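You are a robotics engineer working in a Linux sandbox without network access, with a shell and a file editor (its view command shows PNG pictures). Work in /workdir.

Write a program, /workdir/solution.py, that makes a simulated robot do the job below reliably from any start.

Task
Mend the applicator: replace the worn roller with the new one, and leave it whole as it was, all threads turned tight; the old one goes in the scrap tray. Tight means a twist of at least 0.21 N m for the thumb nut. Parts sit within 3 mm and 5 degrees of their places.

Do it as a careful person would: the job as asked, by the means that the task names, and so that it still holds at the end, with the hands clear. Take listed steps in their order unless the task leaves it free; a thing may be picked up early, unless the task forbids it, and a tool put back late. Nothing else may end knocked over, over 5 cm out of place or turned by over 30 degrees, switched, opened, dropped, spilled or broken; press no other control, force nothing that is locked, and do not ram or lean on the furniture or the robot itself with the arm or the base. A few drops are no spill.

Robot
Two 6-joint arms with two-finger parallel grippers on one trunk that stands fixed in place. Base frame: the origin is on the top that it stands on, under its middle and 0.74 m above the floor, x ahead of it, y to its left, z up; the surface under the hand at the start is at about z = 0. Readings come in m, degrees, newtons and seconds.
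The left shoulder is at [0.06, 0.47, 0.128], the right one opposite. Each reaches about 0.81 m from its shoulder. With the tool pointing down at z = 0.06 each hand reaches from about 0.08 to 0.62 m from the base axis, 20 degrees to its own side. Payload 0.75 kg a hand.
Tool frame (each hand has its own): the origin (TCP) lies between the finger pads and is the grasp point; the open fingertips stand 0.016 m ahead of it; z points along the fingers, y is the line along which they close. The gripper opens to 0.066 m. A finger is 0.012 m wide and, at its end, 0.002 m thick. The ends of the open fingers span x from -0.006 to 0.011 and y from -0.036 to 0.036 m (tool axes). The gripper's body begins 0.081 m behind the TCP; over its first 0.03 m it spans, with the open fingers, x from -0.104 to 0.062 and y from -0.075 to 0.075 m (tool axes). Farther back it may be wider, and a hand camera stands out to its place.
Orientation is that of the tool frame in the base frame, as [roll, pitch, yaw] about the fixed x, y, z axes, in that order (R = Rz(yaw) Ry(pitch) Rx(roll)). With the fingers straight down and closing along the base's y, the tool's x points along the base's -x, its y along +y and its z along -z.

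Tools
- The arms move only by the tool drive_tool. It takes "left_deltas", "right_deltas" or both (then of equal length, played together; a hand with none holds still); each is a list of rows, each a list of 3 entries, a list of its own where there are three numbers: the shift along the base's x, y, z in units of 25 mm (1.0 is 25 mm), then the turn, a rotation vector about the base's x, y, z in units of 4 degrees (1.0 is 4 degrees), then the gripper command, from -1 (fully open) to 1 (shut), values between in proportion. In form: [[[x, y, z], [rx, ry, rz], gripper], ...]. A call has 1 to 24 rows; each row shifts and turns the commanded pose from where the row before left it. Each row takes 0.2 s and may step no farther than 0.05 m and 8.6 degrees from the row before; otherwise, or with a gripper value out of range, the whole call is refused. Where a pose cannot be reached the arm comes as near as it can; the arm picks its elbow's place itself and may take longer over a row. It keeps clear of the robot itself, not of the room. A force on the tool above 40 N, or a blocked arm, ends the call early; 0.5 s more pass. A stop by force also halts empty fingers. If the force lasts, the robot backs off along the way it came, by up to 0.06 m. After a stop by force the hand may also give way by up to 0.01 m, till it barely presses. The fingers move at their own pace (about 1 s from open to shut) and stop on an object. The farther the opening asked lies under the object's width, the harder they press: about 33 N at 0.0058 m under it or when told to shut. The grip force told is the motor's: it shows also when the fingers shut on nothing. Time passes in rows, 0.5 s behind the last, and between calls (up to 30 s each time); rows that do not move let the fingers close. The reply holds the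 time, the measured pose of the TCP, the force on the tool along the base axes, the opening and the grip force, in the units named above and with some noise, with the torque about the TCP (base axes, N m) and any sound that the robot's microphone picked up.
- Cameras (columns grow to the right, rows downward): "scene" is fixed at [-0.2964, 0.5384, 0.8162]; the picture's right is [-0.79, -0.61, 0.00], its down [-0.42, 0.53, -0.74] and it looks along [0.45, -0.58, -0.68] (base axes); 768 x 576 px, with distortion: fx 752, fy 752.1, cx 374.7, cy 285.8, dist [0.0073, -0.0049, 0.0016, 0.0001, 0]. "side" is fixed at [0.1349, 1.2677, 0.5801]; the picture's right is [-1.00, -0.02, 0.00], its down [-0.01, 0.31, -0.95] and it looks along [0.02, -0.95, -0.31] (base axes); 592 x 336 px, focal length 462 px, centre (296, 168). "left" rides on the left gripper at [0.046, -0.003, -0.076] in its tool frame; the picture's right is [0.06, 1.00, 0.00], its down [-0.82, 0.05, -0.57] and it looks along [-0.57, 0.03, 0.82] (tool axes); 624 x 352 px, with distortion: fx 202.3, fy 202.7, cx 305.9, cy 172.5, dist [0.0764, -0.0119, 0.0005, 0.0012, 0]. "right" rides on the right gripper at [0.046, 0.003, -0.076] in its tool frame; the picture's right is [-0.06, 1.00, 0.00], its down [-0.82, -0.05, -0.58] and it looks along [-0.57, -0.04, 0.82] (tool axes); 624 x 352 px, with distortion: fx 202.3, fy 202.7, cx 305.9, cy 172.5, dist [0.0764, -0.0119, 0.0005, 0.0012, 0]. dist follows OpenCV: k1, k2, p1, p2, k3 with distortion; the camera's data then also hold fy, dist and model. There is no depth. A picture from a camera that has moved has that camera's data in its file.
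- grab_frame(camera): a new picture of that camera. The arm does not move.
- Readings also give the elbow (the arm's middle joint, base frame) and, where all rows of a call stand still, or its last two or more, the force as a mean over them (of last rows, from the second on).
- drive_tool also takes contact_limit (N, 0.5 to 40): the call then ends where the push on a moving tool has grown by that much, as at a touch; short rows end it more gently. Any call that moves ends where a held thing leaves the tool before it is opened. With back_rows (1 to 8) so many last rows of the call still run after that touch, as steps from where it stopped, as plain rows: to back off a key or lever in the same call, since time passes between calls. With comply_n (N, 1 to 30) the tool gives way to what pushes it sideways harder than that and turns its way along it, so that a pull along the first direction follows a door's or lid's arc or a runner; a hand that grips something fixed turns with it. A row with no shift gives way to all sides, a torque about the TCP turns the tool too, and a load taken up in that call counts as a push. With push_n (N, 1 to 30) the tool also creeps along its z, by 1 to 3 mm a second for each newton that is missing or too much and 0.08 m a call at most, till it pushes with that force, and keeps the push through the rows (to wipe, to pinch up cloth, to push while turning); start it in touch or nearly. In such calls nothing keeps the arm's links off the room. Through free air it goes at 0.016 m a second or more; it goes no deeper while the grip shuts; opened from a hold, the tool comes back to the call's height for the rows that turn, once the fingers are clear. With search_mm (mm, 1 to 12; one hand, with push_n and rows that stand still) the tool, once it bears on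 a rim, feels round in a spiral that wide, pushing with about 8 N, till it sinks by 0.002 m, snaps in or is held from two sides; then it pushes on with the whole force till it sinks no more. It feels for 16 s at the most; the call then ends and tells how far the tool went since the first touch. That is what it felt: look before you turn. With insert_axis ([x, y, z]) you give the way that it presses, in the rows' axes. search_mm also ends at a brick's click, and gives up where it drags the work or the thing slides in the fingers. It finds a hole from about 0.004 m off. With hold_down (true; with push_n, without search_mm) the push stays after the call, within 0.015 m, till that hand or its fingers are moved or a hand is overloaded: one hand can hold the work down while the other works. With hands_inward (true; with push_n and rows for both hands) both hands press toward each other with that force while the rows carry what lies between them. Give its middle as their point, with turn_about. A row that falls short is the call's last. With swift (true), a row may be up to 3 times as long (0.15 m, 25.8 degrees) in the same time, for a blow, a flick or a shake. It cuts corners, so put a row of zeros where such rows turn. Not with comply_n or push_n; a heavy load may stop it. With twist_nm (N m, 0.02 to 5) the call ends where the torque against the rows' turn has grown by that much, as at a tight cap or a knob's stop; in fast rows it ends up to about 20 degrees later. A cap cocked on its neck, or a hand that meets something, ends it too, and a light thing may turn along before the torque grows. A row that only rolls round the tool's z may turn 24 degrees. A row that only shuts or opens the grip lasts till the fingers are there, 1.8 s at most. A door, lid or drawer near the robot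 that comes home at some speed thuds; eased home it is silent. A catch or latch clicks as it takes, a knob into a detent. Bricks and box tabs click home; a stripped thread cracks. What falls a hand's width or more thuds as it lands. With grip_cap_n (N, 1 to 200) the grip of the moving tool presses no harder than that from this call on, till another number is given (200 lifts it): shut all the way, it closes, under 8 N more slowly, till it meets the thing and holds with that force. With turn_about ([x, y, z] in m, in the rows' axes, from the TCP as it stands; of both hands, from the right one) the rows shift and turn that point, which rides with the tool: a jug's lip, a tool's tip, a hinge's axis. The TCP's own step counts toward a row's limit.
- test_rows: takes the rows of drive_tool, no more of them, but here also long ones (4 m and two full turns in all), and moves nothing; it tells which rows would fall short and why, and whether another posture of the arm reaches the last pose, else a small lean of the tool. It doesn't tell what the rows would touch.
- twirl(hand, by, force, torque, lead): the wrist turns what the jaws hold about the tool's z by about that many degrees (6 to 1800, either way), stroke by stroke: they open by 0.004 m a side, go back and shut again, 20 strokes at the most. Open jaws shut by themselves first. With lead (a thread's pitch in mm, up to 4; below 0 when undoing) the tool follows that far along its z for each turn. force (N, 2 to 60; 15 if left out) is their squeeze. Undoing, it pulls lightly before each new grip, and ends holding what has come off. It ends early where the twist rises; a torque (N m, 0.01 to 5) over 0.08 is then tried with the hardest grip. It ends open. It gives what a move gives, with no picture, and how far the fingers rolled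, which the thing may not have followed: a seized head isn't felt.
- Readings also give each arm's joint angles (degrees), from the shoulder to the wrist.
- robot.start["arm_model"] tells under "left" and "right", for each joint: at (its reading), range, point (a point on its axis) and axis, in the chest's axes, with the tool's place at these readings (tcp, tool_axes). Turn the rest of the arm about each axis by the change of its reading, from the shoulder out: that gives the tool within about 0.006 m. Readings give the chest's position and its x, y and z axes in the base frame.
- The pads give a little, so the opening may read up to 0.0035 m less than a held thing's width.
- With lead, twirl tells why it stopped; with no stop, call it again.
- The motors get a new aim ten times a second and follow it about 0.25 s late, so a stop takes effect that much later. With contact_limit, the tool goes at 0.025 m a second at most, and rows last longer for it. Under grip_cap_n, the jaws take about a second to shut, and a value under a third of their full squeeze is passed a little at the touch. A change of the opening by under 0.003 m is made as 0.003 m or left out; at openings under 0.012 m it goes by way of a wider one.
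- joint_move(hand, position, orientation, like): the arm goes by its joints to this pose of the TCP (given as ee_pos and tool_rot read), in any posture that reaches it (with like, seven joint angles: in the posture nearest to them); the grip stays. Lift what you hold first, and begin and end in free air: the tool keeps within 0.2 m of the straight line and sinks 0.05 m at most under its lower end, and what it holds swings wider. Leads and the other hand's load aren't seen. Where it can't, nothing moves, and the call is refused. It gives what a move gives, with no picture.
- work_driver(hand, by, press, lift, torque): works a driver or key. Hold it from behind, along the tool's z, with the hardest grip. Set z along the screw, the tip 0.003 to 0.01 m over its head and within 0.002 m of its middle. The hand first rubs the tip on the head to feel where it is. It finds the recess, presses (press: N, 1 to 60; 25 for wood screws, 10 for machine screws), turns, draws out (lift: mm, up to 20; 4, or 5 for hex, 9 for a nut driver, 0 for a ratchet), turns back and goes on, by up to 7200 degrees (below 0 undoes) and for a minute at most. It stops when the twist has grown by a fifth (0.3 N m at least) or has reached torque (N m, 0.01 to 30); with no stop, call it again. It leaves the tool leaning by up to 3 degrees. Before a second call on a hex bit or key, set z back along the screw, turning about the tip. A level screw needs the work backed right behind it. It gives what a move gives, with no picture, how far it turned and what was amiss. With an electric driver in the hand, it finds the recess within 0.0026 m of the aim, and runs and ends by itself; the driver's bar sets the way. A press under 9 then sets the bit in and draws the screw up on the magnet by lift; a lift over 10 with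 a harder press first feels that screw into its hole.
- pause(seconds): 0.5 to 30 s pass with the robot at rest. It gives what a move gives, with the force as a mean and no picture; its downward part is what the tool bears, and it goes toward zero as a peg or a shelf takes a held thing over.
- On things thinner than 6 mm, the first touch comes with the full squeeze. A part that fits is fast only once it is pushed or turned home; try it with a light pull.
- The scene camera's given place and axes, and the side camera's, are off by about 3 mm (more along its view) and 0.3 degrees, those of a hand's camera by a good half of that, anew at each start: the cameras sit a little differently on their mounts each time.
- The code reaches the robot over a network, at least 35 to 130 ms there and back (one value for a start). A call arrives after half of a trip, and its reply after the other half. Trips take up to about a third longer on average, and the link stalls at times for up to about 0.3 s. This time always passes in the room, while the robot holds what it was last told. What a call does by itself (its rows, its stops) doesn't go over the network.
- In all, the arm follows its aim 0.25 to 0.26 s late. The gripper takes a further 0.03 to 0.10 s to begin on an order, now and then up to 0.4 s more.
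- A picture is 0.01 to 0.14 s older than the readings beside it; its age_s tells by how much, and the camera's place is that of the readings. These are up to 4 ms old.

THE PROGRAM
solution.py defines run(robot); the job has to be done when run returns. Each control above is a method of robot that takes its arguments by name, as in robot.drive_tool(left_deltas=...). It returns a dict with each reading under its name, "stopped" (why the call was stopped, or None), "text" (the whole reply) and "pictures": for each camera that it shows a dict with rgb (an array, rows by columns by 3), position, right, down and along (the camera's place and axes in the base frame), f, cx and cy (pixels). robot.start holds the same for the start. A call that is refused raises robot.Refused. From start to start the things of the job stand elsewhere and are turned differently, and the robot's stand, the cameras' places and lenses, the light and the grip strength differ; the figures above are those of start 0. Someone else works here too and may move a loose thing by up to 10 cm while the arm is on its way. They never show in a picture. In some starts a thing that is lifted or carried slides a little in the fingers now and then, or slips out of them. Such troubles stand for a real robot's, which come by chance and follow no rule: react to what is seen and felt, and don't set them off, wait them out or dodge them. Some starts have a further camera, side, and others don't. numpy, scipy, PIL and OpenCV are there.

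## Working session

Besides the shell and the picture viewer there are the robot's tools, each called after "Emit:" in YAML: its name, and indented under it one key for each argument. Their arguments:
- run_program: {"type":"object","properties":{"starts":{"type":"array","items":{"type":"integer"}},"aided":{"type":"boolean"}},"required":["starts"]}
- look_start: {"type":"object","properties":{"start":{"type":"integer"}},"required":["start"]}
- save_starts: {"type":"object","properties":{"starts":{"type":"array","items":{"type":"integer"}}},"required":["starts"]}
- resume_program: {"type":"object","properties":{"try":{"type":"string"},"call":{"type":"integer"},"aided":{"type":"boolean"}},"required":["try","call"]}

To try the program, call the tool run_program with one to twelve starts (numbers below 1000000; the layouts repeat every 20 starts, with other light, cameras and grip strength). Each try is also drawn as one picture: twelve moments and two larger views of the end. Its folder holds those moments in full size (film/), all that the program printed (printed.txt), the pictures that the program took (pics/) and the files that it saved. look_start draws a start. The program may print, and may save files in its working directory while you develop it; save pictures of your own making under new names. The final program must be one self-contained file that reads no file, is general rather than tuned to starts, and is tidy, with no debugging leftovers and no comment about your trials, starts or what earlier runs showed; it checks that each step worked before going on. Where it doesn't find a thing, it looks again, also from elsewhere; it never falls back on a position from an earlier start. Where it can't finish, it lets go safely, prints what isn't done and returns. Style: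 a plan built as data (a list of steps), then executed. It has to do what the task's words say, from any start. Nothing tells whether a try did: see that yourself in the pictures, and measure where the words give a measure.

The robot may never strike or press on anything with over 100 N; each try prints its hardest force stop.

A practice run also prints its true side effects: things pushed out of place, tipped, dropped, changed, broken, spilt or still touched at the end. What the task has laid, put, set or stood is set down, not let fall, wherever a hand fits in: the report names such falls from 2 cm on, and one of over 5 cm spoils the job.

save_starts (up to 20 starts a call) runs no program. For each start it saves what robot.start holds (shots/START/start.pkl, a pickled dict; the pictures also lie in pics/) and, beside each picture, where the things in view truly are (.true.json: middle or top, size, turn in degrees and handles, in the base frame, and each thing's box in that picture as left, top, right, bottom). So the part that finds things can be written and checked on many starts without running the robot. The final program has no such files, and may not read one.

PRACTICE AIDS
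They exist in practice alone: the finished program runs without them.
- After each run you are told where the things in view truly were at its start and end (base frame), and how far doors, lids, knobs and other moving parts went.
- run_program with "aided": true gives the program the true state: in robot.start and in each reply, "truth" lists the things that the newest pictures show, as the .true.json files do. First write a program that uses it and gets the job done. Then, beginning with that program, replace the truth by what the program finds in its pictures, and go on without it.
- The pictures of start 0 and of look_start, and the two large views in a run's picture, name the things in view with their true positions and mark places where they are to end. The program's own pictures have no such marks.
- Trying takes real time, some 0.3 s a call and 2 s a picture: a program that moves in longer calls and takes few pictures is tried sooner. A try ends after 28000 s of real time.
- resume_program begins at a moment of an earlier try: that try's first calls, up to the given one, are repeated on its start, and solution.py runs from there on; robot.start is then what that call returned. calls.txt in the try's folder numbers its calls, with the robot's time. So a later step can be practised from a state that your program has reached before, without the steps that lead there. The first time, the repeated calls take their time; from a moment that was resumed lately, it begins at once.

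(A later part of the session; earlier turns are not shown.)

Emit:
run_program:
  starts: [0,1,2,3]
  aided: true

```text
start 0: the program ran to its end; ended at 433 s after 263 calls; force stops 0; side effects: none; picture: runs/010_start0/film.png
truly, at the start (base frame, m): side plate middle [0.18, -0.15, 0.083], turned -90.0 degrees; roller middle [0.18, -0.09, 0.047], turned -90.0 degrees; brass guide middle [0.18, -0.15, 0.047], turned -90.0 degrees; roller middle [0.332, 0.112, 0.028], turned 179.0 degrees; thumb nut middle [0.18, -0.035, 0.097], turned -90.0 degrees; thumb nut middle [0.18, -0.265, 0.097], turned -90.0 degrees; worn roller middle [0.18, -0.21, 0.047], turned -90.0 degrees; scrap tray top [0.2, 0.215, 0.004], turned -90.0 degrees; taped stock carton middle [0.53, 0.36, 0.05], turned -92.0 degrees; leaflet middle [0.507, -0.101, 0.133], turned -82.0 degrees; scrap tray middle [0.2, 0.215, 0.018], turned -90.0 degrees
truly, at the end (base frame, m): side plate middle [0.042, -0.185, 0.005], turned -105.0 degrees; roller middle [0.18, -0.09, 0.047], turned -90.0 degrees; brass guide middle [0.18, -0.15, 0.047], turned -90.0 degrees; roller middle [0.332, 0.112, 0.028], turned 179.0 degrees; thumb nut middle [0.079, -0.294, 0.009], turned 5.0 degrees; thumb nut middle [0.368, -0.35, 0.009], turned -160.0 degrees; worn roller middle [0.198, 0.215, 0.032], turned -30.0 degrees; scrap tray top [0.2, 0.215, 0.004], turned -90.0 degrees; scrap tray middle [0.2, 0.215, 0.018], turned -90.0 degrees; taped stock carton middle [0.53, 0.36, 0.05], turned -92.0 degrees; leaflet middle [0.507, -0.101, 0.133], turned -82.0 degrees
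 106.5   0. ] d [0. 0. 0. 0. 0. 0.] | bel-true [2.3 0.3 0. ] tilt 0.0/0 yaw 179.0
[237 0]   hunt new roller False
Trouble in the step to slide the new roller onto the free pin: the new roller is not where it was
[237 0]  recover
[243 384.6]   creep True 4 miss [ 0.3 -0.1 -0.3  0.3 -0.1 -0.3] r tool [338.7 102.2 115.6] yaw -105 lean 23.7 q6 166 lag [-0.6  3.9 15.9] w 0.0641 F [-3.1 -8.4 -1.6] T 0.05
[244 389.3]  travel miss [-1.9  1.3  9.   0.5 -0.8 -0.3] r tool [ 251.8 -363.2  241. ] yaw 0 lean 1.0 q6 31 lag [-1.8  1.4  9.1] w 0.0641 F [3.7 2.  1.2] T 0.03
[245 0]   hunt new roller True [337.1 106.5   0. ] | bel-true [2.3 0.2 0. ] tilt 0.0/0 yaw 179.0
[246 396.2]  travel miss [ 0.7  5.9 16.9 -3.4  1.7 -0.4] r tool [336.3  99.9  82.1] yaw -105 lean 23.7 q6 166 lag [ 0.7  5.9 17.2] w 0.0641 F [2.3 3.8 1.6] T 0.02
[247 0]   sight r True 106 0.88 jump [-0.2 -0.1 -0.3 -0.  -0.  -0. ]
[247 0]   confirm new roller False 36 0.33 ag 0.77 at [337.1 106.5   0. ] d [0. 0. 0. 0. 0. 0.] | bel-true [2.3 0.2 0. ] tilt 0.0/0 yaw 179.0
[247 0]   hunt new roller False
Trouble in the step to slide the new roller onto the free pin: the new roller is not where it was
[247 0]  recover
[252 405.8]   creep True 3 miss [-1.1 -2.  -3.6 -0.3  0.1 -0.6] r tool [336.9 101.5 113.9] yaw -104 lean 23.9 q6 166 lag [-0.4  4.2 15.8] w 0.0641 F [-6.  -9.9 -1.6] T -0.02
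[253 410.5]  travel miss [-1.7  0.8  8.1  0.4 -0.8 -0.5] r tool [ 251.6 -362.7  241.9] yaw 1 lean 0.9 q6 31 lag [-1.6  0.9  8.2] w 0.0641 F [1.8 1.9 1.8] T 0.0
[254 0]   hunt new roller True [336.7 107.    0. ] | bel-true [1.8 0.7 0. ] tilt 0.0/0 yaw 179.0
[255 417.6]  travel miss [ 0.4  4.3 12.2 -3.8  2.1 -0.5] r tool [336.1 102.   86.7] yaw -105 lean 24.2 q6 166 lag [ 0.4  4.2 12.4] w 0.0641 F [0.6 1.2 1.8] T 0.04
[256 0]   sight r True 110 0.91 jump [ 0.2 -0.1 -0.1 -0.  -0.1 -0. ]
[256 0]   confirm new roller False 39 0.36 ag 0.78 at [336.7 107.    0. ] d [0. 0. 0. 0. 0. 0.] | bel-true [1.8 0.7 0. ] tilt 0.0/0 yaw 179.0
[256 0]   hunt new roller False
Trouble in the step to slide the new roller onto the free pin: the new roller is not where it was
[256 0] GAVE UP
[256 0]  recover
[262 427.8]   creep True 4 miss [ 0.3 -1.3 -3.1 -0.1 -0.1 -0.2] r tool [336.4 102.8 117. ] yaw -104 lean 24.1 q6 166 lag [ 1.9  4.5 16.3] w 0.0641 F [-3.9 -9.  -1.9] T 0.02
[263 432.6]  travel miss [-0.1  1.6  8.1  0.3 -0.8 -0.6] r tool [ 250.  -363.5  241.9] yaw 1 lean 0.9 q6 31 lag [0.  1.7 8.2] w 0.0641 F [2.1 2.3 1.8] T 0.0
[263 432.6]  recover

start 1: the program ran to its end; ended at 230 s after 147 calls; force stops 0; side effects: none; picture: runs/010_start1/film.png
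truly, at the start (base frame, m): side plate middle [0.18, -0.15, 0.083], turned -90.0 degrees; roller middle [0.18, -0.09, 0.047], turned -90.0 degrees; brass guide middle [0.18, -0.15, 0.047], turned -90.0 degrees; roller middle [0.069, -0.233, 0.028], turned 70.0 degrees; thumb nut middle [0.18, -0.035, 0.097], turned -90.0 degrees; thumb nut middle [0.18, -0.265, 0.097], turned -90.0 degrees; worn roller middle [0.18, -0.21, 0.047], turned -90.0 degrees; scrap tray top [0.24, 0.128, 0.004], turned 109.0 degrees; taped stock carton middle [0.53, 0.36, 0.05], turned -92.0 degrees; leaflet middle [0.482, -0.044, 0.133], turned -96.0 degrees; scrap tray middle [0.24, 0.128, 0.018], turned 109.0 degrees
truly, at the end (base frame, m): side plate middle [0.179, -0.15, 0.083], turned -90.0 degrees; roller middle [0.18, -0.09, 0.047], turned -90.0 degrees; brass guide middle [0.18, -0.15, 0.047], turned -90.0 degrees; roller middle [0.069, -0.233, 0.028], turned 70.0 degrees; thumb nut middle [0.166, -0.363, 0.009], turned -129.0 degrees; thumb nut middle [0.262, -0.353, 0.009], turned -27.0 degrees; worn roller middle [0.18, -0.21, 0.047], turned -90.0 degrees; scrap tray top [0.24, 0.128, 0.004], turned 109.0 degrees; scrap tray middle [0.24, 0.128, 0.018], turned 109.0 degrees; taped stock carton middle [0.53, 0.36, 0.05], turned -92.0 degrees; leaflet middle [0.482, -0.044, 0.133], turned -96.0 degrees
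0 yaw -129.0
[122 0] === 5 lift the side plate off and lay it aside (cpu 12)
[123 204.6]  travel miss [-1.4  3.1 -3.   0.7 -0.1  0.3] r tool [ 177.5 -159.5  132. ] yaw 90 lean 0.7 q6 -21 lag [-1.5  3.1 -3. ] w 0.0624 F [ 0.1 -0.5  1.9] T 0.0
[124 0]   sight r True 569 0.96 jump [-1.   1.6  0.5 -0.  -0.4  0.2]
[124 0]   confirm side plate True 288 0.99 ag 0.98 at [ 176.1 -156.3   77.8] d [ 0.   0.2 -0.2  0.1  0.   0. ] | bel-true [ 0.   0.2 -0.2] tilt 0.1/0 yaw 0.08/-90.0
[128 208.8]   creep True 3 miss [ 0.7 -0.6  0.3  0.2 -0.1  0.1] r tool [ 175.4 -155.7   95. ] yaw 90 lean 0.2 q6 -21 lag [-0.4  0.7 -2.4] w 0.0624 F [-0.2  1.2  2. ] T 0.01
[129 0]   sight r True 658 0.91 jump [-0.1  0.4 -0.1  0.1 -0.  -0.2]
[129 0]   confirm side plate True 359 0.97 ag 0.97 at [ 176.1 -156.4   77.9] d [-0.  -0.1  0.1  0.   0.   0. ] | bel-true [ 0.   0.  -0.1] tilt 0.1/0 yaw 0.12/-90.0
[134 213.9]   align 5 miss [-0.1  0.9 -1.4  1.  -0.5  0.1]
[135 215.6]   take side plate foot [-1.  -0.  19.3] axis [0.9 0. ] r tool [ 176.7 -157.1   97.2] yaw 90 lean 1.0 q6 -22 lag [0.6 5.2 3.6] w 0.0399 F [-1.5 -4.1  0.2] T 0.06
[138] !! stopped in row 1 (right hand): the held thing left the tool; the commanded pose is now the measured one []
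Trouble in the step to lift the side plate off and lay it aside: the right hand was stopped in row 1 (right hand): the held thing left the tool; the commanded pose is now the measured one
[138 218.6]  recover
[145 226.1]   creep True 4 miss [ 0.3  0.1 -0.3  0.6 -0.2 -0.2] r tool [ 175.9 -156.5  154.1] yaw 90 lean 1.7 q6 -22 lag [0.2 0.9 7.7] w 0.0659 F [-0.8 -0.1 -3.3] T 0.02
[146 229.5]  travel miss [ 0.1 -1.7  2.5  1.1 -0.6 -0.1] r tool [ 249.8 -360.3  247.5] yaw 0 lean 1.2 q6 31 lag [ 0.  -1.7  2.5] w 0.0659 F [ 0.7  1.4 -2.2] T -0.02
[147 0]   hunt side plate True [ 203.8 -111.8   16.7] | bel-true [ 28.7  44.6 -61.3] tilt 0.0/0 yaw -0.04/-90.0
Trouble in the step to lift the side plate off and lay it aside: no hand can get at the side plate
[147 0]  recover
Trouble in the step to lift the side plate off and lay it aside: no hand can get at the side plate
[147 0]  recover
Trouble in the step to lift the side plate off and lay it aside: no hand can get at the side plate
[147 0]  recover
Trouble in the step to lift the side plate off and lay it aside: no hand can get at the side plate
[147 0]  recover
Trouble in the step to lift the side plate off and lay it aside: no hand can get at the side plate
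[147 0] GAVE UP
[147 0]  recover
[147 0]  recover

start 2: the program ran to its end; ended at 296 s after 203 calls; force stops 0; side effects: wj side plate is still touched; picture: runs/010_start2/film.png
truly, at the start (base frame, m): side plate middle [0.18, -0.15, 0.083], turned -90.0 degrees; roller middle [0.18, -0.09, 0.047], turned -90.0 degrees; brass guide middle [0.18, -0.15, 0.047], turned -90.0 degrees; roller middle [0.247, 0.054, 0.028], turned 32.0 degrees; thumb nut middle [0.18, -0.035, 0.097], turned -90.0 degrees; thumb nut middle [0.18, -0.265, 0.097], turned -90.0 degrees; worn roller middle [0.18, -0.21, 0.047], turned -90.0 degrees; scrap tray top [0.2, 0.215, 0.004], turned -90.0 degrees; leaflet middle [0.496, -0.083, 0.133], turned -95.0 degrees; scrap tray middle [0.2, 0.215, 0.018], turned -90.0 degrees; taped stock carton middle [0.53, -0.66, 0.065], turned -88.0 degrees
truly, at the end (base frame, m): side plate middle [0.183, -0.144, 0.332], turned -91.0 degrees; roller middle [0.18, -0.09, 0.047], turned -90.0 degrees; brass guide middle [0.18, -0.15, 0.047], turned -90.0 degrees; roller middle [0.247, 0.054, 0.028], turned 32.0 degrees; thumb nut middle [0.208, -0.39, 0.009], turned -169.0 degrees; thumb nut middle [0.27, -0.369, 0.009], turned -143.0 degrees; worn roller middle [0.18, -0.21, 0.047], turned -90.0 degrees; scrap tray top [0.2, 0.215, 0.004], turned -90.0 degrees; scrap tray middle [0.2, 0.215, 0.018], turned -90.0 degrees; taped stock carton middle [0.53, 0.36, 0.05], turned -92.0 degrees; leaflet middle [0.496, -0.083, 0.133], turned -95.0 degrees
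 90 lean 0.7 q6 -22 lag [0.7 0.4 6.4] w 0.0398 F [-2.7 -3.9 -6.1] T 0.01
[187 0]   sight r True 127 0.95 jump [-0.  -0.1 -0.1 -0.   0.  -0. ]
[187 0]   load True 318 0.98 ag 0.97 foot [ 0.5 -0.1 15.5] axis [-3.1 -0.3] d [ 0.  -0.  -0.1  0.   0.  -0. ] | bel-true [-0.3 -0.2  1.4] tilt 2.5/2 yaw -0.11/-90.0
[188 0]   sight r True 125 0.95 jump [ 0.1  0.1  0.   0.  -0.  -0. ]
[188 0]   load True 317 0.97 ag 0.97 foot [ 0.6 -0.1 15.5] axis [-3.1 -0.2] d [ 0.1 -0.  -0.   0.1 -0.   0. ] | bel-true [-0.2 -0.2  1.4] tilt 2.4/2 yaw -0.13/-91.0
[189 0]   sight r True 127 0.95 jump [ 0.1  0.1  0.   0.  -0.  -0. ]
[189 0]   load True 316 0.97 ag 0.97 foot [ 0.5 -0.1 15.5] axis [-3.1 -0.2] d [-0. -0.  0.  0. -0. -0.] | bel-true [-1.1 -0.   0.4] tilt 2.4/2 yaw -0.14/-91.0
[190 0]   sight r True 124 0.93 jump [ 0.1  0.1  0.   0.  -0.  -0. ]
[190 0]   load True 318 0.98 ag 0.97 foot [ 0.5 -0.1 15.5] axis [-3.1 -0.2] d [-0. -0. -0.  0.  0. -0.] | bel-true [-1.   0.1  0.4] tilt 2.4/2 yaw -0.14/-91.0
Trouble in the step to lift the side plate off and lay it aside: there is no free place for the side plate
[190 0] GAVE UP
[190 0]  recover
[194 286.1]   creep True 3 miss [-0.1  0.5  0.9  0.   0.   0.1] r tool [ 186.3 -149.7  312.6] yaw 90 lean 0.8 q6 -22 lag [-0.4  0.1  5.7] w 0.0398 F [-1.3 -4.5 -6.6] T 0.01
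[195 0]   sight r True 110 0.98 jump [-0.2 -0.  -0.  -0.   0.1  0. ]
[195 0]   load True 320 0.98 ag 0.97 foot [ 0.6 -0.1 15.5] axis [-3.1 -0.2] d [ 0.1  0.  -0.  -0.  -0.  -0. ] | bel-true [-1.1 -0.2  1.1] tilt 2.3/2 yaw -0.26/-91.0
[196 0]   sight r True 110 0.98 jump [ 0.   0.1  0.   0.  -0.   0. ]
[196 0]   load True 322 0.98 ag 0.97 foot [ 0.6 -0.1 15.4] axis [-3.1 -0.3] d [ 0.  0. -0. -0.  0. -0.] | bel-true [-1.  -0.2  0.1] tilt 2.3/2 yaw -0.23/-91.0
[197 0]   sight r True 110 0.98 jump [ 0.   0.1  0.   0.  -0.   0. ]
[197 0]   load True 321 0.98 ag 0.97 foot [ 0.6 -0.1 15.4] axis [-3.1 -0.3] d [-0.  0.  0. -0.  0.  0.] | bel-true [-1.  -0.1  0.2] tilt 2.3/2 yaw -0.24/-91.0
[198 0]   sight r True 110 0.98 jump [ 0.   0.   0.1  0.  -0.  -0. ]
[198 0]   load True 318 0.98 ag 0.97 foot [ 0.6 -0.1 15.4] axis [-3.1 -0.3] d [ 0.  0.  0.  0. -0.  0.] | bel-true [-1.  -0.1  0.2] tilt 2.2/2 yaw -0.25/-91.0
Trouble in withdrawing the right hand: there is no free place for the side plate
[198 0]  recover
[203 296.2]   creep True 4 miss [ 0.3 -0.9  0.  -0.  -0.2  0.1] r tool [ 186.  -148.1  343.3] yaw 90 lean 1.0 q6 -22 lag [-0.8 -1.5  6.5] w 0.0398 F [-2.8 -4.5 -6.8] T -0.04

start 3: the program ran to its end; ended at 486 s after 411 calls; force stops 0; side effects: wj side plate is still touched; picture: runs/010_start3/film.png
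truly, at the start (base frame, m): side plate middle [0.18, -0.15, 0.083], turned -90.0 degrees; roller middle [0.18, -0.09, 0.047], turned -90.0 degrees; brass guide middle [0.18, -0.15, 0.047], turned -90.0 degrees; roller middle [0.072, -0.067, 0.028], turned -106.0 degrees; thumb nut middle [0.18, -0.035, 0.097], turned -90.0 degrees; thumb nut middle [0.18, -0.265, 0.097], turned -90.0 degrees; worn roller middle [0.18, -0.21, 0.047], turned -90.0 degrees; scrap tray top [0.193, 0.175, 0.004], turned 100.0 degrees; leaflet middle [0.542, -0.207, 0.133], turned -86.0 degrees; scrap tray middle [0.193, 0.175, 0.018], turned 100.0 degrees; taped stock carton middle [0.53, -0.66, 0.065], turned -88.0 degrees
truly, at the end (base frame, m): side plate middle [0.182, -0.086, 0.319], turned -90.0 degrees; roller middle [0.18, -0.09, 0.047], turned -90.0 degrees; brass guide middle [0.18, -0.15, 0.047], turned -90.0 degrees; roller middle [0.179, -0.21, 0.047], turned -1.0 degrees; thumb nut middle [0.084, -0.294, 0.009], turned -101.0 degrees; thumb nut middle [0.385, -0.306, 0.009], turned -137.0 degrees; worn roller middle [0.192, 0.176, 0.032], turned -140.0 degrees; scrap tray top [0.193, 0.175, 0.004], turned 100.0 degrees; scrap tray middle [0.193, 0.175, 0.018], turned 100.0 degrees; taped stock carton middle [0.53, 0.36, 0.05], turned -92.0 degrees; leaflet middle [0.542, -0.207, 0.133], turned -86.0 degrees
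-151.1  265.3] yaw 90 lean 13.7 q6 -17 lag [ 2.4 -0.1  9. ] w 0.0398 F [-1.3 -4.2 -5.8] T 0.0
[395 0]   sight r True 162 0.97 jump [-0.2  0.1 -0.1 -0.   0.1  0. ]
[395 0]   load True 273 0.99 ag 0.96 foot [-1.9 -0.  14.9] axis [17.4 -0.1] d [ 0. -0.  0. -0.  0. -0.] | bel-true [ -0.  -59.6  -2.8] tilt 3.9/4 yaw 0.17/-90.0
[396 0]   sight r True 164 0.97 jump [ 0.1  0.1 -0.   0.  -0.   0. ]
[396 0]   load True 271 0.98 ag 0.96 foot [-1.9 -0.  14.9] axis [17.4 -0.1] d [-0.  0. -0. -0.  0. -0.] | bel-true [  0.1 -59.5  -2.8] tilt 3.9/4 yaw 0.18/-90.0
[397 0]   sight r True 164 0.96 jump [ 0.1  0.   0.   0.  -0.   0. ]
[397 0]   load True 270 0.98 ag 0.96 foot [-1.9 -0.  14.9] axis [17.4 -0.1] d [ 0.  0. -0. -0. -0. -0.] | bel-true [ -0.9 -59.5  -2.8] tilt 3.9/4 yaw 0.19/-90.0
[398 0]   sight r True 162 0.96 jump [ 0.1  0.   0.   0.  -0.  -0. ]
[398 0]   load True 270 0.98 ag 0.96 foot [-1.9 -0.  14.9] axis [17.4 -0.1] d [-0.  0.  0. -0.  0. -0.] | bel-true [ -0.8 -59.4  -3.8] tilt 3.9/4 yaw 0.18/-90.0
Trouble in the step to put the side plate back: there is no free place for the side plate
[398 0] GAVE UP
[398 0]  recover
[402 476.7]   creep True 3 miss [ 0.3 -0.2  0.2 -0.3  0.   0.1] r tool [ 175.6 -150.5  295.8] yaw 90 lean 13.3 q6 -18 lag [2.8 0.6 6.7] w 0.0398 F [-1.9 -5.  -6.7] T 0.02
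[403 0]   sight r True 146 0.98 jump [-0.2 -0.2 -0.2 -0.1  0.1 -0. ]
[403 0]   load True 275 0.97 ag 0.95 foot [-1.9 -0.  14.9] axis [17.3 -0.2] d [ 0.  0.  0. -0.  0. -0.] | bel-true [ -0.9 -60.2  -3.4] tilt 4.2/4 yaw 0.14/-90.0
[404 0]   sight r True 152 0.97 jump [ 0.1  0.1 -0.1  0.  -0.  -0. ]
[404 0]   load True 276 0.98 ag 0.95 foot [-1.9 -0.  14.9] axis [17.3 -0.2] d [-0. -0. -0. -0.  0. -0.] | bel-true [ -0.8 -60.1  -3.4] tilt 4.2/4 yaw 0.12/-90.0
[405 0]   sight r True 151 0.97 jump [ 0.1  0.1 -0.1  0.  -0.  -0. ]
[405 0]   load True 275 0.97 ag 0.95 foot [-1.9 -0.  14.9] axis [17.3 -0.2] d [-0.  0.  0. -0.  0. -0.] | bel-true [ -0.7 -60.   -3.5] tilt 4.2/4 yaw 0.10/-90.0
[406 0]   sight r True 148 0.95 jump [ 0.1  0.1 -0.   0.  -0.  -0. ]
[406 0]   load True 276 0.98 ag 0.96 foot [-1.9 -0.  14.9] axis [17.3 -0.2] d [ 0. -0. -0. -0.  0. -0.] | bel-true [ -0.6 -60.   -3.5] tilt 4.2/4 yaw 0.08/-90.0
Trouble in withdrawing the right hand: there is no free place for the side plate
[406 0]  recover
[411 486.1]   creep True 4 miss [-0.1 -0.2  0.2  0.1 -0.1  0.1] r tool [ 176.3 -149.7  325.7] yaw 90 lean 13.5 q6 -19 lag [ 1.6 -0.2  7. ] w 0.0398 F [-1.6 -5.  -7.2] T 0.01
```

```bash
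cd /workdir && ls && wc -l src/*.py
```

```text
__pycache__
an1.py
an2.py
build.py
dev.py
dev0.py
exp1.py
exp2.py
exp3.py
exp4.py
fake.py
fing.py
fing2.py
geo.pkl
geo0.py
geofit.py
harness.py
kin0.py
lib.py
lib_v0.py
mont.py
mount.pkl
pics
runs
shots
solution.py
src
src_v0
start0
t1.py
t2.py
t3.py
t4.py
t5.py
t6.py
tints.py
v5.pkl
view
   13 src/a_head.py
  111 src/b2_model.py
  218 src/b_geom.py
  246 src/c_view.py
  328 src/d_hand.py
  186 src/e_bench.py
  230 src/f_moves.py
  269 src/g_job.py
 1601 total
```

```bash
cd /workdir && cat src/a_head.py src/b_geom.py src/b2_model.py
```

```text
"""Replace the worn roller of a tape applicator.

The arms' own readings are off by millimetres and degrees, so every hand
position that matters is measured in the hand camera, by fitting solid models
of the applicator and its parts to the picture.  All lengths are in metres.
"""
from dataclasses import dataclass, field

import cv2
import numpy as np
from scipy.optimize import least_squares
from scipy.spatial.transform import Rotation


# ---------------------------------------------------------------- poses

UP = np.array([0.0, 0.0, 1.0])
MM_DEGREES = np.array([1e-3, 1e-3, 1e-3, 1.0, 1.0, 1.0])


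def pose(position=(0, 0, 0), axes=None):
    matrix = np.eye(4)
    matrix[:3, 3] = position
    if axes is not None:
        matrix[:3, :3] = axes
    return matrix


def turn(vector):
    """The rotation matrix of a rotation vector in degrees."""
    return Rotation.from_rotvec(vector, degrees=True).as_matrix()


def turn_vector(axes):
    return Rotation.from_matrix(axes).as_rotvec(degrees=True)


def upright(position, yaw=0.0):
    return pose(position, turn([0, 0, yaw]))


def fingers_down(position, yaw):
    """The tool pointing down; at yaw 0 the fingers close along y and the camera looks toward +x."""
    return pose(position, turn([0, 0, yaw]) @ np.diag([-1.0, 1.0, -1.0]))


def inverse(matrix):
    return pose(-matrix[:3, :3].T @ matrix[:3, 3], matrix[:3, :3].T)


def carry(matrix, points):
    return np.asarray(points, float) @ matrix[:3, :3].T + matrix[:3, 3]


def nudge(step):
    """The pose of a shift (m) and a rotation vector (degrees)."""
    return pose(step[:3], turn(step[3:]))


def shifted(matrix, step):
    """A pose moved by a shift and a turn about its own origin, both in base axes."""
    return pose(matrix[:3, 3] + step[:3], turn(step[3:]) @ matrix[:3, :3])


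def gap(goal, matrix):
    """The step for which shifted(matrix, step) is goal."""
    return np.r_[goal[:3, 3] - matrix[:3, 3], turn_vector(goal[:3, :3] @ matrix[:3, :3].T)]


def raised(matrix, height):
    return pose((0, 0, height)) @ matrix


def spun(matrix, angle):
    """A pose turned about the vertical through its origin."""
    return shifted(matrix, np.r_[0, 0, 0, 0, 0, angle])


def apart(first, second):
    return np.linalg.norm(first[:3, 3] - second[:3, 3])


def yaw_of(matrix):
    return np.degrees(np.arctan2(-matrix[0, 1], matrix[1, 1]))


def tilt_of(matrix):
    return np.degrees(np.arccos(np.clip(matrix[2, 2], -1, 1)))


def wrap(angle, period=360.0):
    return (angle + period / 2) % period - period / 2


def unit(vectors):
    return vectors / np.maximum(np.linalg.norm(vectors, axis=-1, keepdims=True), 1e-12)


# ---------------------------------------------------------------- solid models

@dataclass
class Solid:
    """An upright cylinder (centre, radius) or convex prism (corners, anticlockwise)."""
    tint: str
    low: float
    high: float
    centre: tuple = (0.0, 0.0)
    radius: float = 0.0
    corners: np.ndarray = None
    sharp: bool = True      # whether its outline is exact enough to be measured

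    def sides(self):
        run = np.roll(self.corners, -1, axis=0) - self.corners
        return run, unit(run[:, ::-1] * [1, -1])

    def distance(self, points):
        """How far the points lie outside the solid; below zero within it."""
        if self.corners is None:
            aside = np.linalg.norm(points[..., :2] - self.centre, axis=-1) - self.radius
        else:
            outward = self.sides()[1]
            aside = (points[..., :2] @ outward.T - (self.corners * outward).sum(1)).max(-1)
        return np.maximum(aside, np.maximum(self.low - points[..., 2], points[..., 2] - self.high))

    def hit(self, eye, rays):
        """How far each ray goes before it meets the solid (inf if never)."""
        with np.errstate(divide="ignore", invalid="ignore"):
            ends = (np.array([[self.low], [self.high]]) - eye[2]) / rays[:, 2]
            near, far = ends.min(0), ends.max(0)
            if self.corners is None:
                offset = eye[:2] - self.centre
                a, b = (rays[:, :2] ** 2).sum(1), rays[:, :2] @ offset
                root = np.sqrt(b * b - a * (offset @ offset - self.radius ** 2))
                near, far = np.maximum(near, (-b - root) / a), np.minimum(far, (-b + root) / a)
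            else:
                outward = self.sides()[1]
                speed = rays[:, :2] @ outward.T
                reach = ((self.corners - eye[:2]) * outward).sum(1) / speed
                near = np.maximum(near, np.where(speed < 0, reach, -np.inf).max(1))
                far = np.minimum(far, np.where(speed >= 0, reach, np.inf).min(1))
            return np.where((near <= far) & (near > 0), near, np.inf)

    def outline(self, eye, spacing):
        """Points on the silhouette as seen from eye, and its direction at each."""
        if self.corners is None:
            count = max(12, int(2 * np.pi * self.radius / spacing))
            angles = np.arange(count) * 2 * np.pi / count
            outward = np.c_[np.cos(angles), np.sin(angles)]
            rim = self.centre + self.radius * outward
            offset = eye[:2] - self.centre
            spread = np.arccos(min(1.0, self.radius / max(np.hypot(*offset), 1e-9)))
            angles = np.arctan2(offset[1], offset[0]) + np.array([-spread, spread])
            posts = self.centre + self.radius * np.c_[np.cos(angles), np.sin(angles)]
            posts = posts if spread > 0 else posts[:0]
        else:
            run, normals = self.sides()
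            counts = (np.linalg.norm(run, axis=1) / spacing).astype(int)
            side = np.repeat(np.arange(len(run)), counts)
            share = np.concatenate([(np.arange(n) + 0.5) / max(n, 1) for n in counts])
            rim, outward = self.corners[side] + share[:, None] * run[side], normals[side]
            seen = ((eye[:2] - self.corners) * normals).sum(1) > 0
            posts = self.corners[seen != np.roll(seen, 1)]
        seen = ((eye[:2] - rim) * outward).sum(1) > 0
        along = np.c_[-outward[:, 1], outward[:, 0], np.zeros(len(rim))]
        points, directions = [], []
        for height, face_seen in ((self.high, eye[2] > self.high), (self.low, eye[2] < self.low)):
            keep = seen != face_seen
            points.append(np.c_[rim[keep], np.full(keep.sum(), height)])
            directions.append(along[keep])
        heights = np.arange(self.low + spacing / 2, self.high, spacing)
        for post in posts:
            points.append(np.c_[np.tile(post, (len(heights), 1)), heights])
            directions.append(np.tile(UP, (len(heights), 1)))
        return np.vstack(points), np.vstack(directions)


def block(tint, low, high, xs, ys, sharp=True):
    corners = [(xs[0], ys[0]), (xs[1], ys[0]), (xs[1], ys[1]), (xs[0], ys[1])]
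    return Solid(tint, low, high, corners=np.array(corners), sharp=sharp)


def octagon(x, y, cut):
    """The corners of a rectangle with the given half sides, whose own corners are cut off."""
    half = np.array([(x, y - cut), (x - cut, y), (cut - x, y), (-x, y - cut)])
    return np.vstack([half, -half])


def ring(tint, low, high, outer, inner):
    return [Solid(tint, low, high, corners=np.array([outer[n - 1], outer[n], inner[n], inner[n - 1]]))
            for n in range(len(outer))]


def mark(tint, height, centre, radius, sharp=True):
    """A round hole or inlay, as a flat disc on the face that bears it."""
    return Solid(tint, height - 1e-5, height + 1e-5, centre, radius, sharp=sharp)


@dataclass(eq=False)
class Body:
    solids: list
    pose: np.ndarray

    def extent(self):
        """How far it reaches from its origin along x, y and z."""
        return np.max([np.r_[np.abs(solid.centre) + solid.radius if solid.corners is None
                             else np.abs(solid.corners).max(0), solid.high] for solid in self.solids], axis=0)

    def distance(self, points):
        local = carry(inverse(self.pose), points)
        return np.min([solid.distance(local) for solid in self.solids], axis=0)


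def clearance(bodies, points):
    return np.min([body.distance(points) for body in bodies], axis=0)


def cast(bodies, eye, rays):
    """For each ray the distance to what it meets first, and that thing's tint and body."""
    with np.errstate(divide="ignore"):
        depth = np.where(rays[:, 2] < 0, -eye[2] / rays[:, 2], 9.0)
    tints, owner = np.full(len(rays), TINT_NUMBER["table"]), np.full(len(rays), -1)
    for number, body in enumerate(bodies):
        local_eye, local_rays = carry(inverse(body.pose), eye), rays @ body.pose[:3, :3]
        x, y, z = body.extent()
        box = block("table", -0.001, z + 0.001, (-x, x), (-y, y))
        near = np.flatnonzero(np.isfinite(box.hit(local_eye, local_rays)) | (box.distance(local_eye) <= 0))
        for solid in body.solids:
            distance = solid.hit(local_eye, local_rays[near])
            first = (distance < depth[near]) | (np.isfinite(distance) & (owner[near] < 0))
            depth[near[first]], tints[near[first]], owner[near[first]] = distance[first], TINT_NUMBER[solid.tint], number
    return depth, tints, owner

# ---------------------------------------------------------------- what the things look like

TINTS = {   # brightness, warmth and greenness relative to the table, and the spread of each
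    "table": ((-0.05, 0.0, 0.0), (0.3, 0.022, 0.013)),
    "board": ((-0.85, -0.068, -0.017), (0.25, 0.028, 0.015)),
    "grey": ((-0.25, -0.076, -0.02), (0.35, 0.028, 0.015)),
    "dark": ((-1.25, -0.055, -0.017), (0.45, 0.035, 0.015)),
    "hole": ((-2.0, -0.08, -0.02), (0.7, 0.15, 0.04)),
    "blue": ((-0.55, -0.31, -0.063), (0.5, 0.08, 0.022)),
    "yellow": ((-0.3, 0.21, 0.083), (0.3, 0.06, 0.03)),
    "orange": ((-0.65, 0.44, -0.05), (0.5, 0.075, 0.025)),
    "white": ((0.2, -0.02, -0.019), (0.3, 0.05, 0.018)),
    "steel": ((-0.6, -0.07, -0.02), (0.7, 0.04, 0.018)),
    "brass": ((-1.0, 0.27, 0.048), (0.5, 0.09, 0.025)),
    "brown": ((-1.3, 0.135, 0.004), (0.5, 0.055, 0.02)),
    "red": ((-0.85, 0.31, -0.17), (0.45, 0.1, 0.05)),
}
TINT_NUMBER = {name: number for number, name in enumerate(TINTS)}
TINT_MEAN, TINT_SPREAD = np.array(list(TINTS.values()), np.float32).transpose(1, 0, 2)
SHADE_WEIGHT = np.array([1.0, 4.0, 4.0], np.float32)
EDGE_NOISE = 0.7    # pixels
GOOD_MATCH = 0.35   # least product of the shares of outline and of colour that must be as modelled

STUD_Y, PIN_Y = 0.115, 0.06             # from the middle of the applicator, along its row of pins
ROLLER_SEAT, PLATE_SEAT, NUT_SEAT = 0.019, 0.078, 0.088
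PIN_TOP, STUD_TOP = 0.086, 0.096
THREAD_PITCH = 0.00125


@dataclass(eq=False)
class Kind:
    """A sort of thing: its solids, with the origin under its middle, and how it is held."""
    solids: list
    tint: str               # the colour by which it is sought
    size: tuple
    round: bool = False
    hold: float = 0.0       # height of the tool point over its foot
    most_lean: float = 0.0  # how far the tool may lean from its axis when it is fitted

    @property
    def opening(self):
        return min(FULL_OPENING, self.size[0] + 0.022)

    def holds(self, most_lean):
        """Its possible poses in the tool frame, the plainest first."""
        ways = [(90, lean) for lean in (0, 20, -20, 45, -45) if abs(lean) <= most_lean]
        return [inverse(fingers_down((0, 0, self.hold), yaw) @ pose(axes=turn([0, lean, 0])) @ pose((0, 0, -abs(lean) * 1e-4)))
                for yaw, lean in (ways if self.round else [(90, 0), (-90, 0)])]

    def footprint(self):
        """Points along its foot; discs of its own width around them cover the foot."""
        run = (self.size[1] - self.size[0]) / 2 + (0.0 if self.round else 0.008)
        return np.linspace(-run, run, 1 + int(run / 0.008))[:, None] * (0, 1, 0)


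def roller_kind(tint):
    solids = [Solid(tint, 0.0, 0.056, radius=0.0206)]
    for height, out in ((0.0, -2e-5), (0.056, 2e-5)):
        solids += [mark("white", height, (0.0, 0.0), 0.0115), mark("hole", height + out, (0.0, 0.0), 0.0055)]
    return Kind(solids, tint, (0.042, 0.042, 0.056), round=True, hold=0.044, most_lean=30.0)


ROLLER, WORN_ROLLER = roller_kind("orange"), roller_kind("brown")
NUT = Kind([Solid("dark", 0.0, 0.006, radius=0.009, sharp=False), Solid("dark", 0.006, 0.018, radius=0.0152),
            mark("hole", 0.018, (0.0, 0.0), 0.004)], "dark", (0.031, 0.031, 0.018), round=True, hold=0.0205,
           most_lean=4.0)
PLATE = Kind([block("blue", 0.0, 0.01, (-0.02, 0.02), (-0.135, 0.135)),
              *[mark("hole", 0.01, (0.0, y), 0.0056) for y in (-PIN_Y, 0.0, PIN_Y)],
              *[mark("hole", 0.01, (0.0, y), 0.0046, sharp=False) for y in (-STUD_Y, STUD_Y)]],
             "blue", (0.04, 0.27, 0.01), hold=0.0175, most_lean=15.0)
TRAY_FLOOR = 0.004
TRAY = Kind([Solid("red", 0.001, TRAY_FLOOR, corners=octagon(0.056, 0.061, 0.006), sharp=False),
             block("white", TRAY_FLOOR, TRAY_FLOOR + 2e-4, (-0.013, 0.013), (-0.0445, 0.0445)),
             *ring("red", 0.001, 0.035, octagon(0.0585, 0.0637, 0.007), octagon(0.055, 0.06, 0.006))],
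            "red", (0.12, 0.13, 0.035))
FRAME = [
    block("board", 0.0, 0.012, (-0.0443, 0.1446), (-0.1594, 0.1594)),
    block("board", 0.0, 0.0045, (0.0186, 0.0421), (-0.1819, 0.1819)),
    block("yellow", 0.012, 0.0122, (-0.0424, -0.028), (-0.0752, 0.0752)),
    Solid("grey", 0.012, 0.0167, corners=np.array(
        [(-0.0247, -0.139), (0.031, -0.139), (0.135, -0.0749), (0.135, 0.0202), (0.0605, 0.139), (-0.0247, 0.139)])),
    Solid("blue", 0.0167, 0.0216, (0.0881, -0.028), 0.0438),
    Solid("blue", 0.0216, 0.063, (0.0881, -0.028), 0.0356),
    Solid("dark", 0.063, 0.0738, (0.0881, -0.028), 0.0107),
    Solid("brass", ROLLER_SEAT, ROLLER_SEAT + 0.056, (0.0, 0.0), 0.0105, sharp=False),
    *[Solid("steel", 0.0167, PLATE_SEAT, (0.0, y), 0.008, sharp=False) for y in (-STUD_Y, STUD_Y)],
    *[Solid("steel", PLATE_SEAT, STUD_TOP, (0.0, y), 0.004, sharp=False) for y in (-STUD_Y, STUD_Y)],
    *[Solid("steel", 0.0167, PIN_TOP, (0.0, y), 0.005, sharp=False) for y in (-PIN_Y, 0.0, PIN_Y)],
]

TRUNK = [Solid("grey", 0.0, 0.04, radius=0.047, sharp=False), Solid("dark", 0.04, 0.075, radius=0.04, sharp=False),
         Solid("dark", 0.075, 0.7, radius=0.022, sharp=False)]
ARM_BASE = [Solid("dark", 0.0, 0.015, radius=0.1, sharp=False), Solid("dark", 0.015, 0.16, radius=0.055, sharp=False),
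            block("dark", 0.0, 0.05, (-0.19, -0.05), (-0.06, 0.06), sharp=False)]

# The outline of the finger on the tool's +y side, with y counted from its pad; its second to
# fourth sides are exact, the rest only covers what the finger hides.
FINGER = np.array([(0.022, 0.09, -0.043), (0.0168, 0.024, -0.0305), (0.0084, 0.0, 0.016), (-0.002, 0.0, 0.016),
                   (-0.0288, 0.0075, -0.058), (-0.029, 0.2, -0.06)])
FINGER_REACH = 0.016    # from the tool point to the fingertips
FULL_OPENING, SHUT = 0.066, 0.0


def gripper_points(opening):
    """Points on the fingers and the gripper's body, in the tool frame."""
    fingers = [(x, side * (opening / 2 + y), FINGER_REACH - rise)
               for rise in (0.0, 0.012, 0.025, 0.04, 0.055, 0.075) for side in (-1, 1)
               for x in np.linspace(-0.006 - 0.33 * rise, 0.011 + 0.15 * rise, 3) for y in (0.0, 0.003 + 0.42 * rise)]
    body = [(x, y, -0.081) for x in np.linspace(-0.104, 0.062, 9) for y in np.linspace(-0.075, 0.075, 7)]
    return np.array(fingers + body)
```

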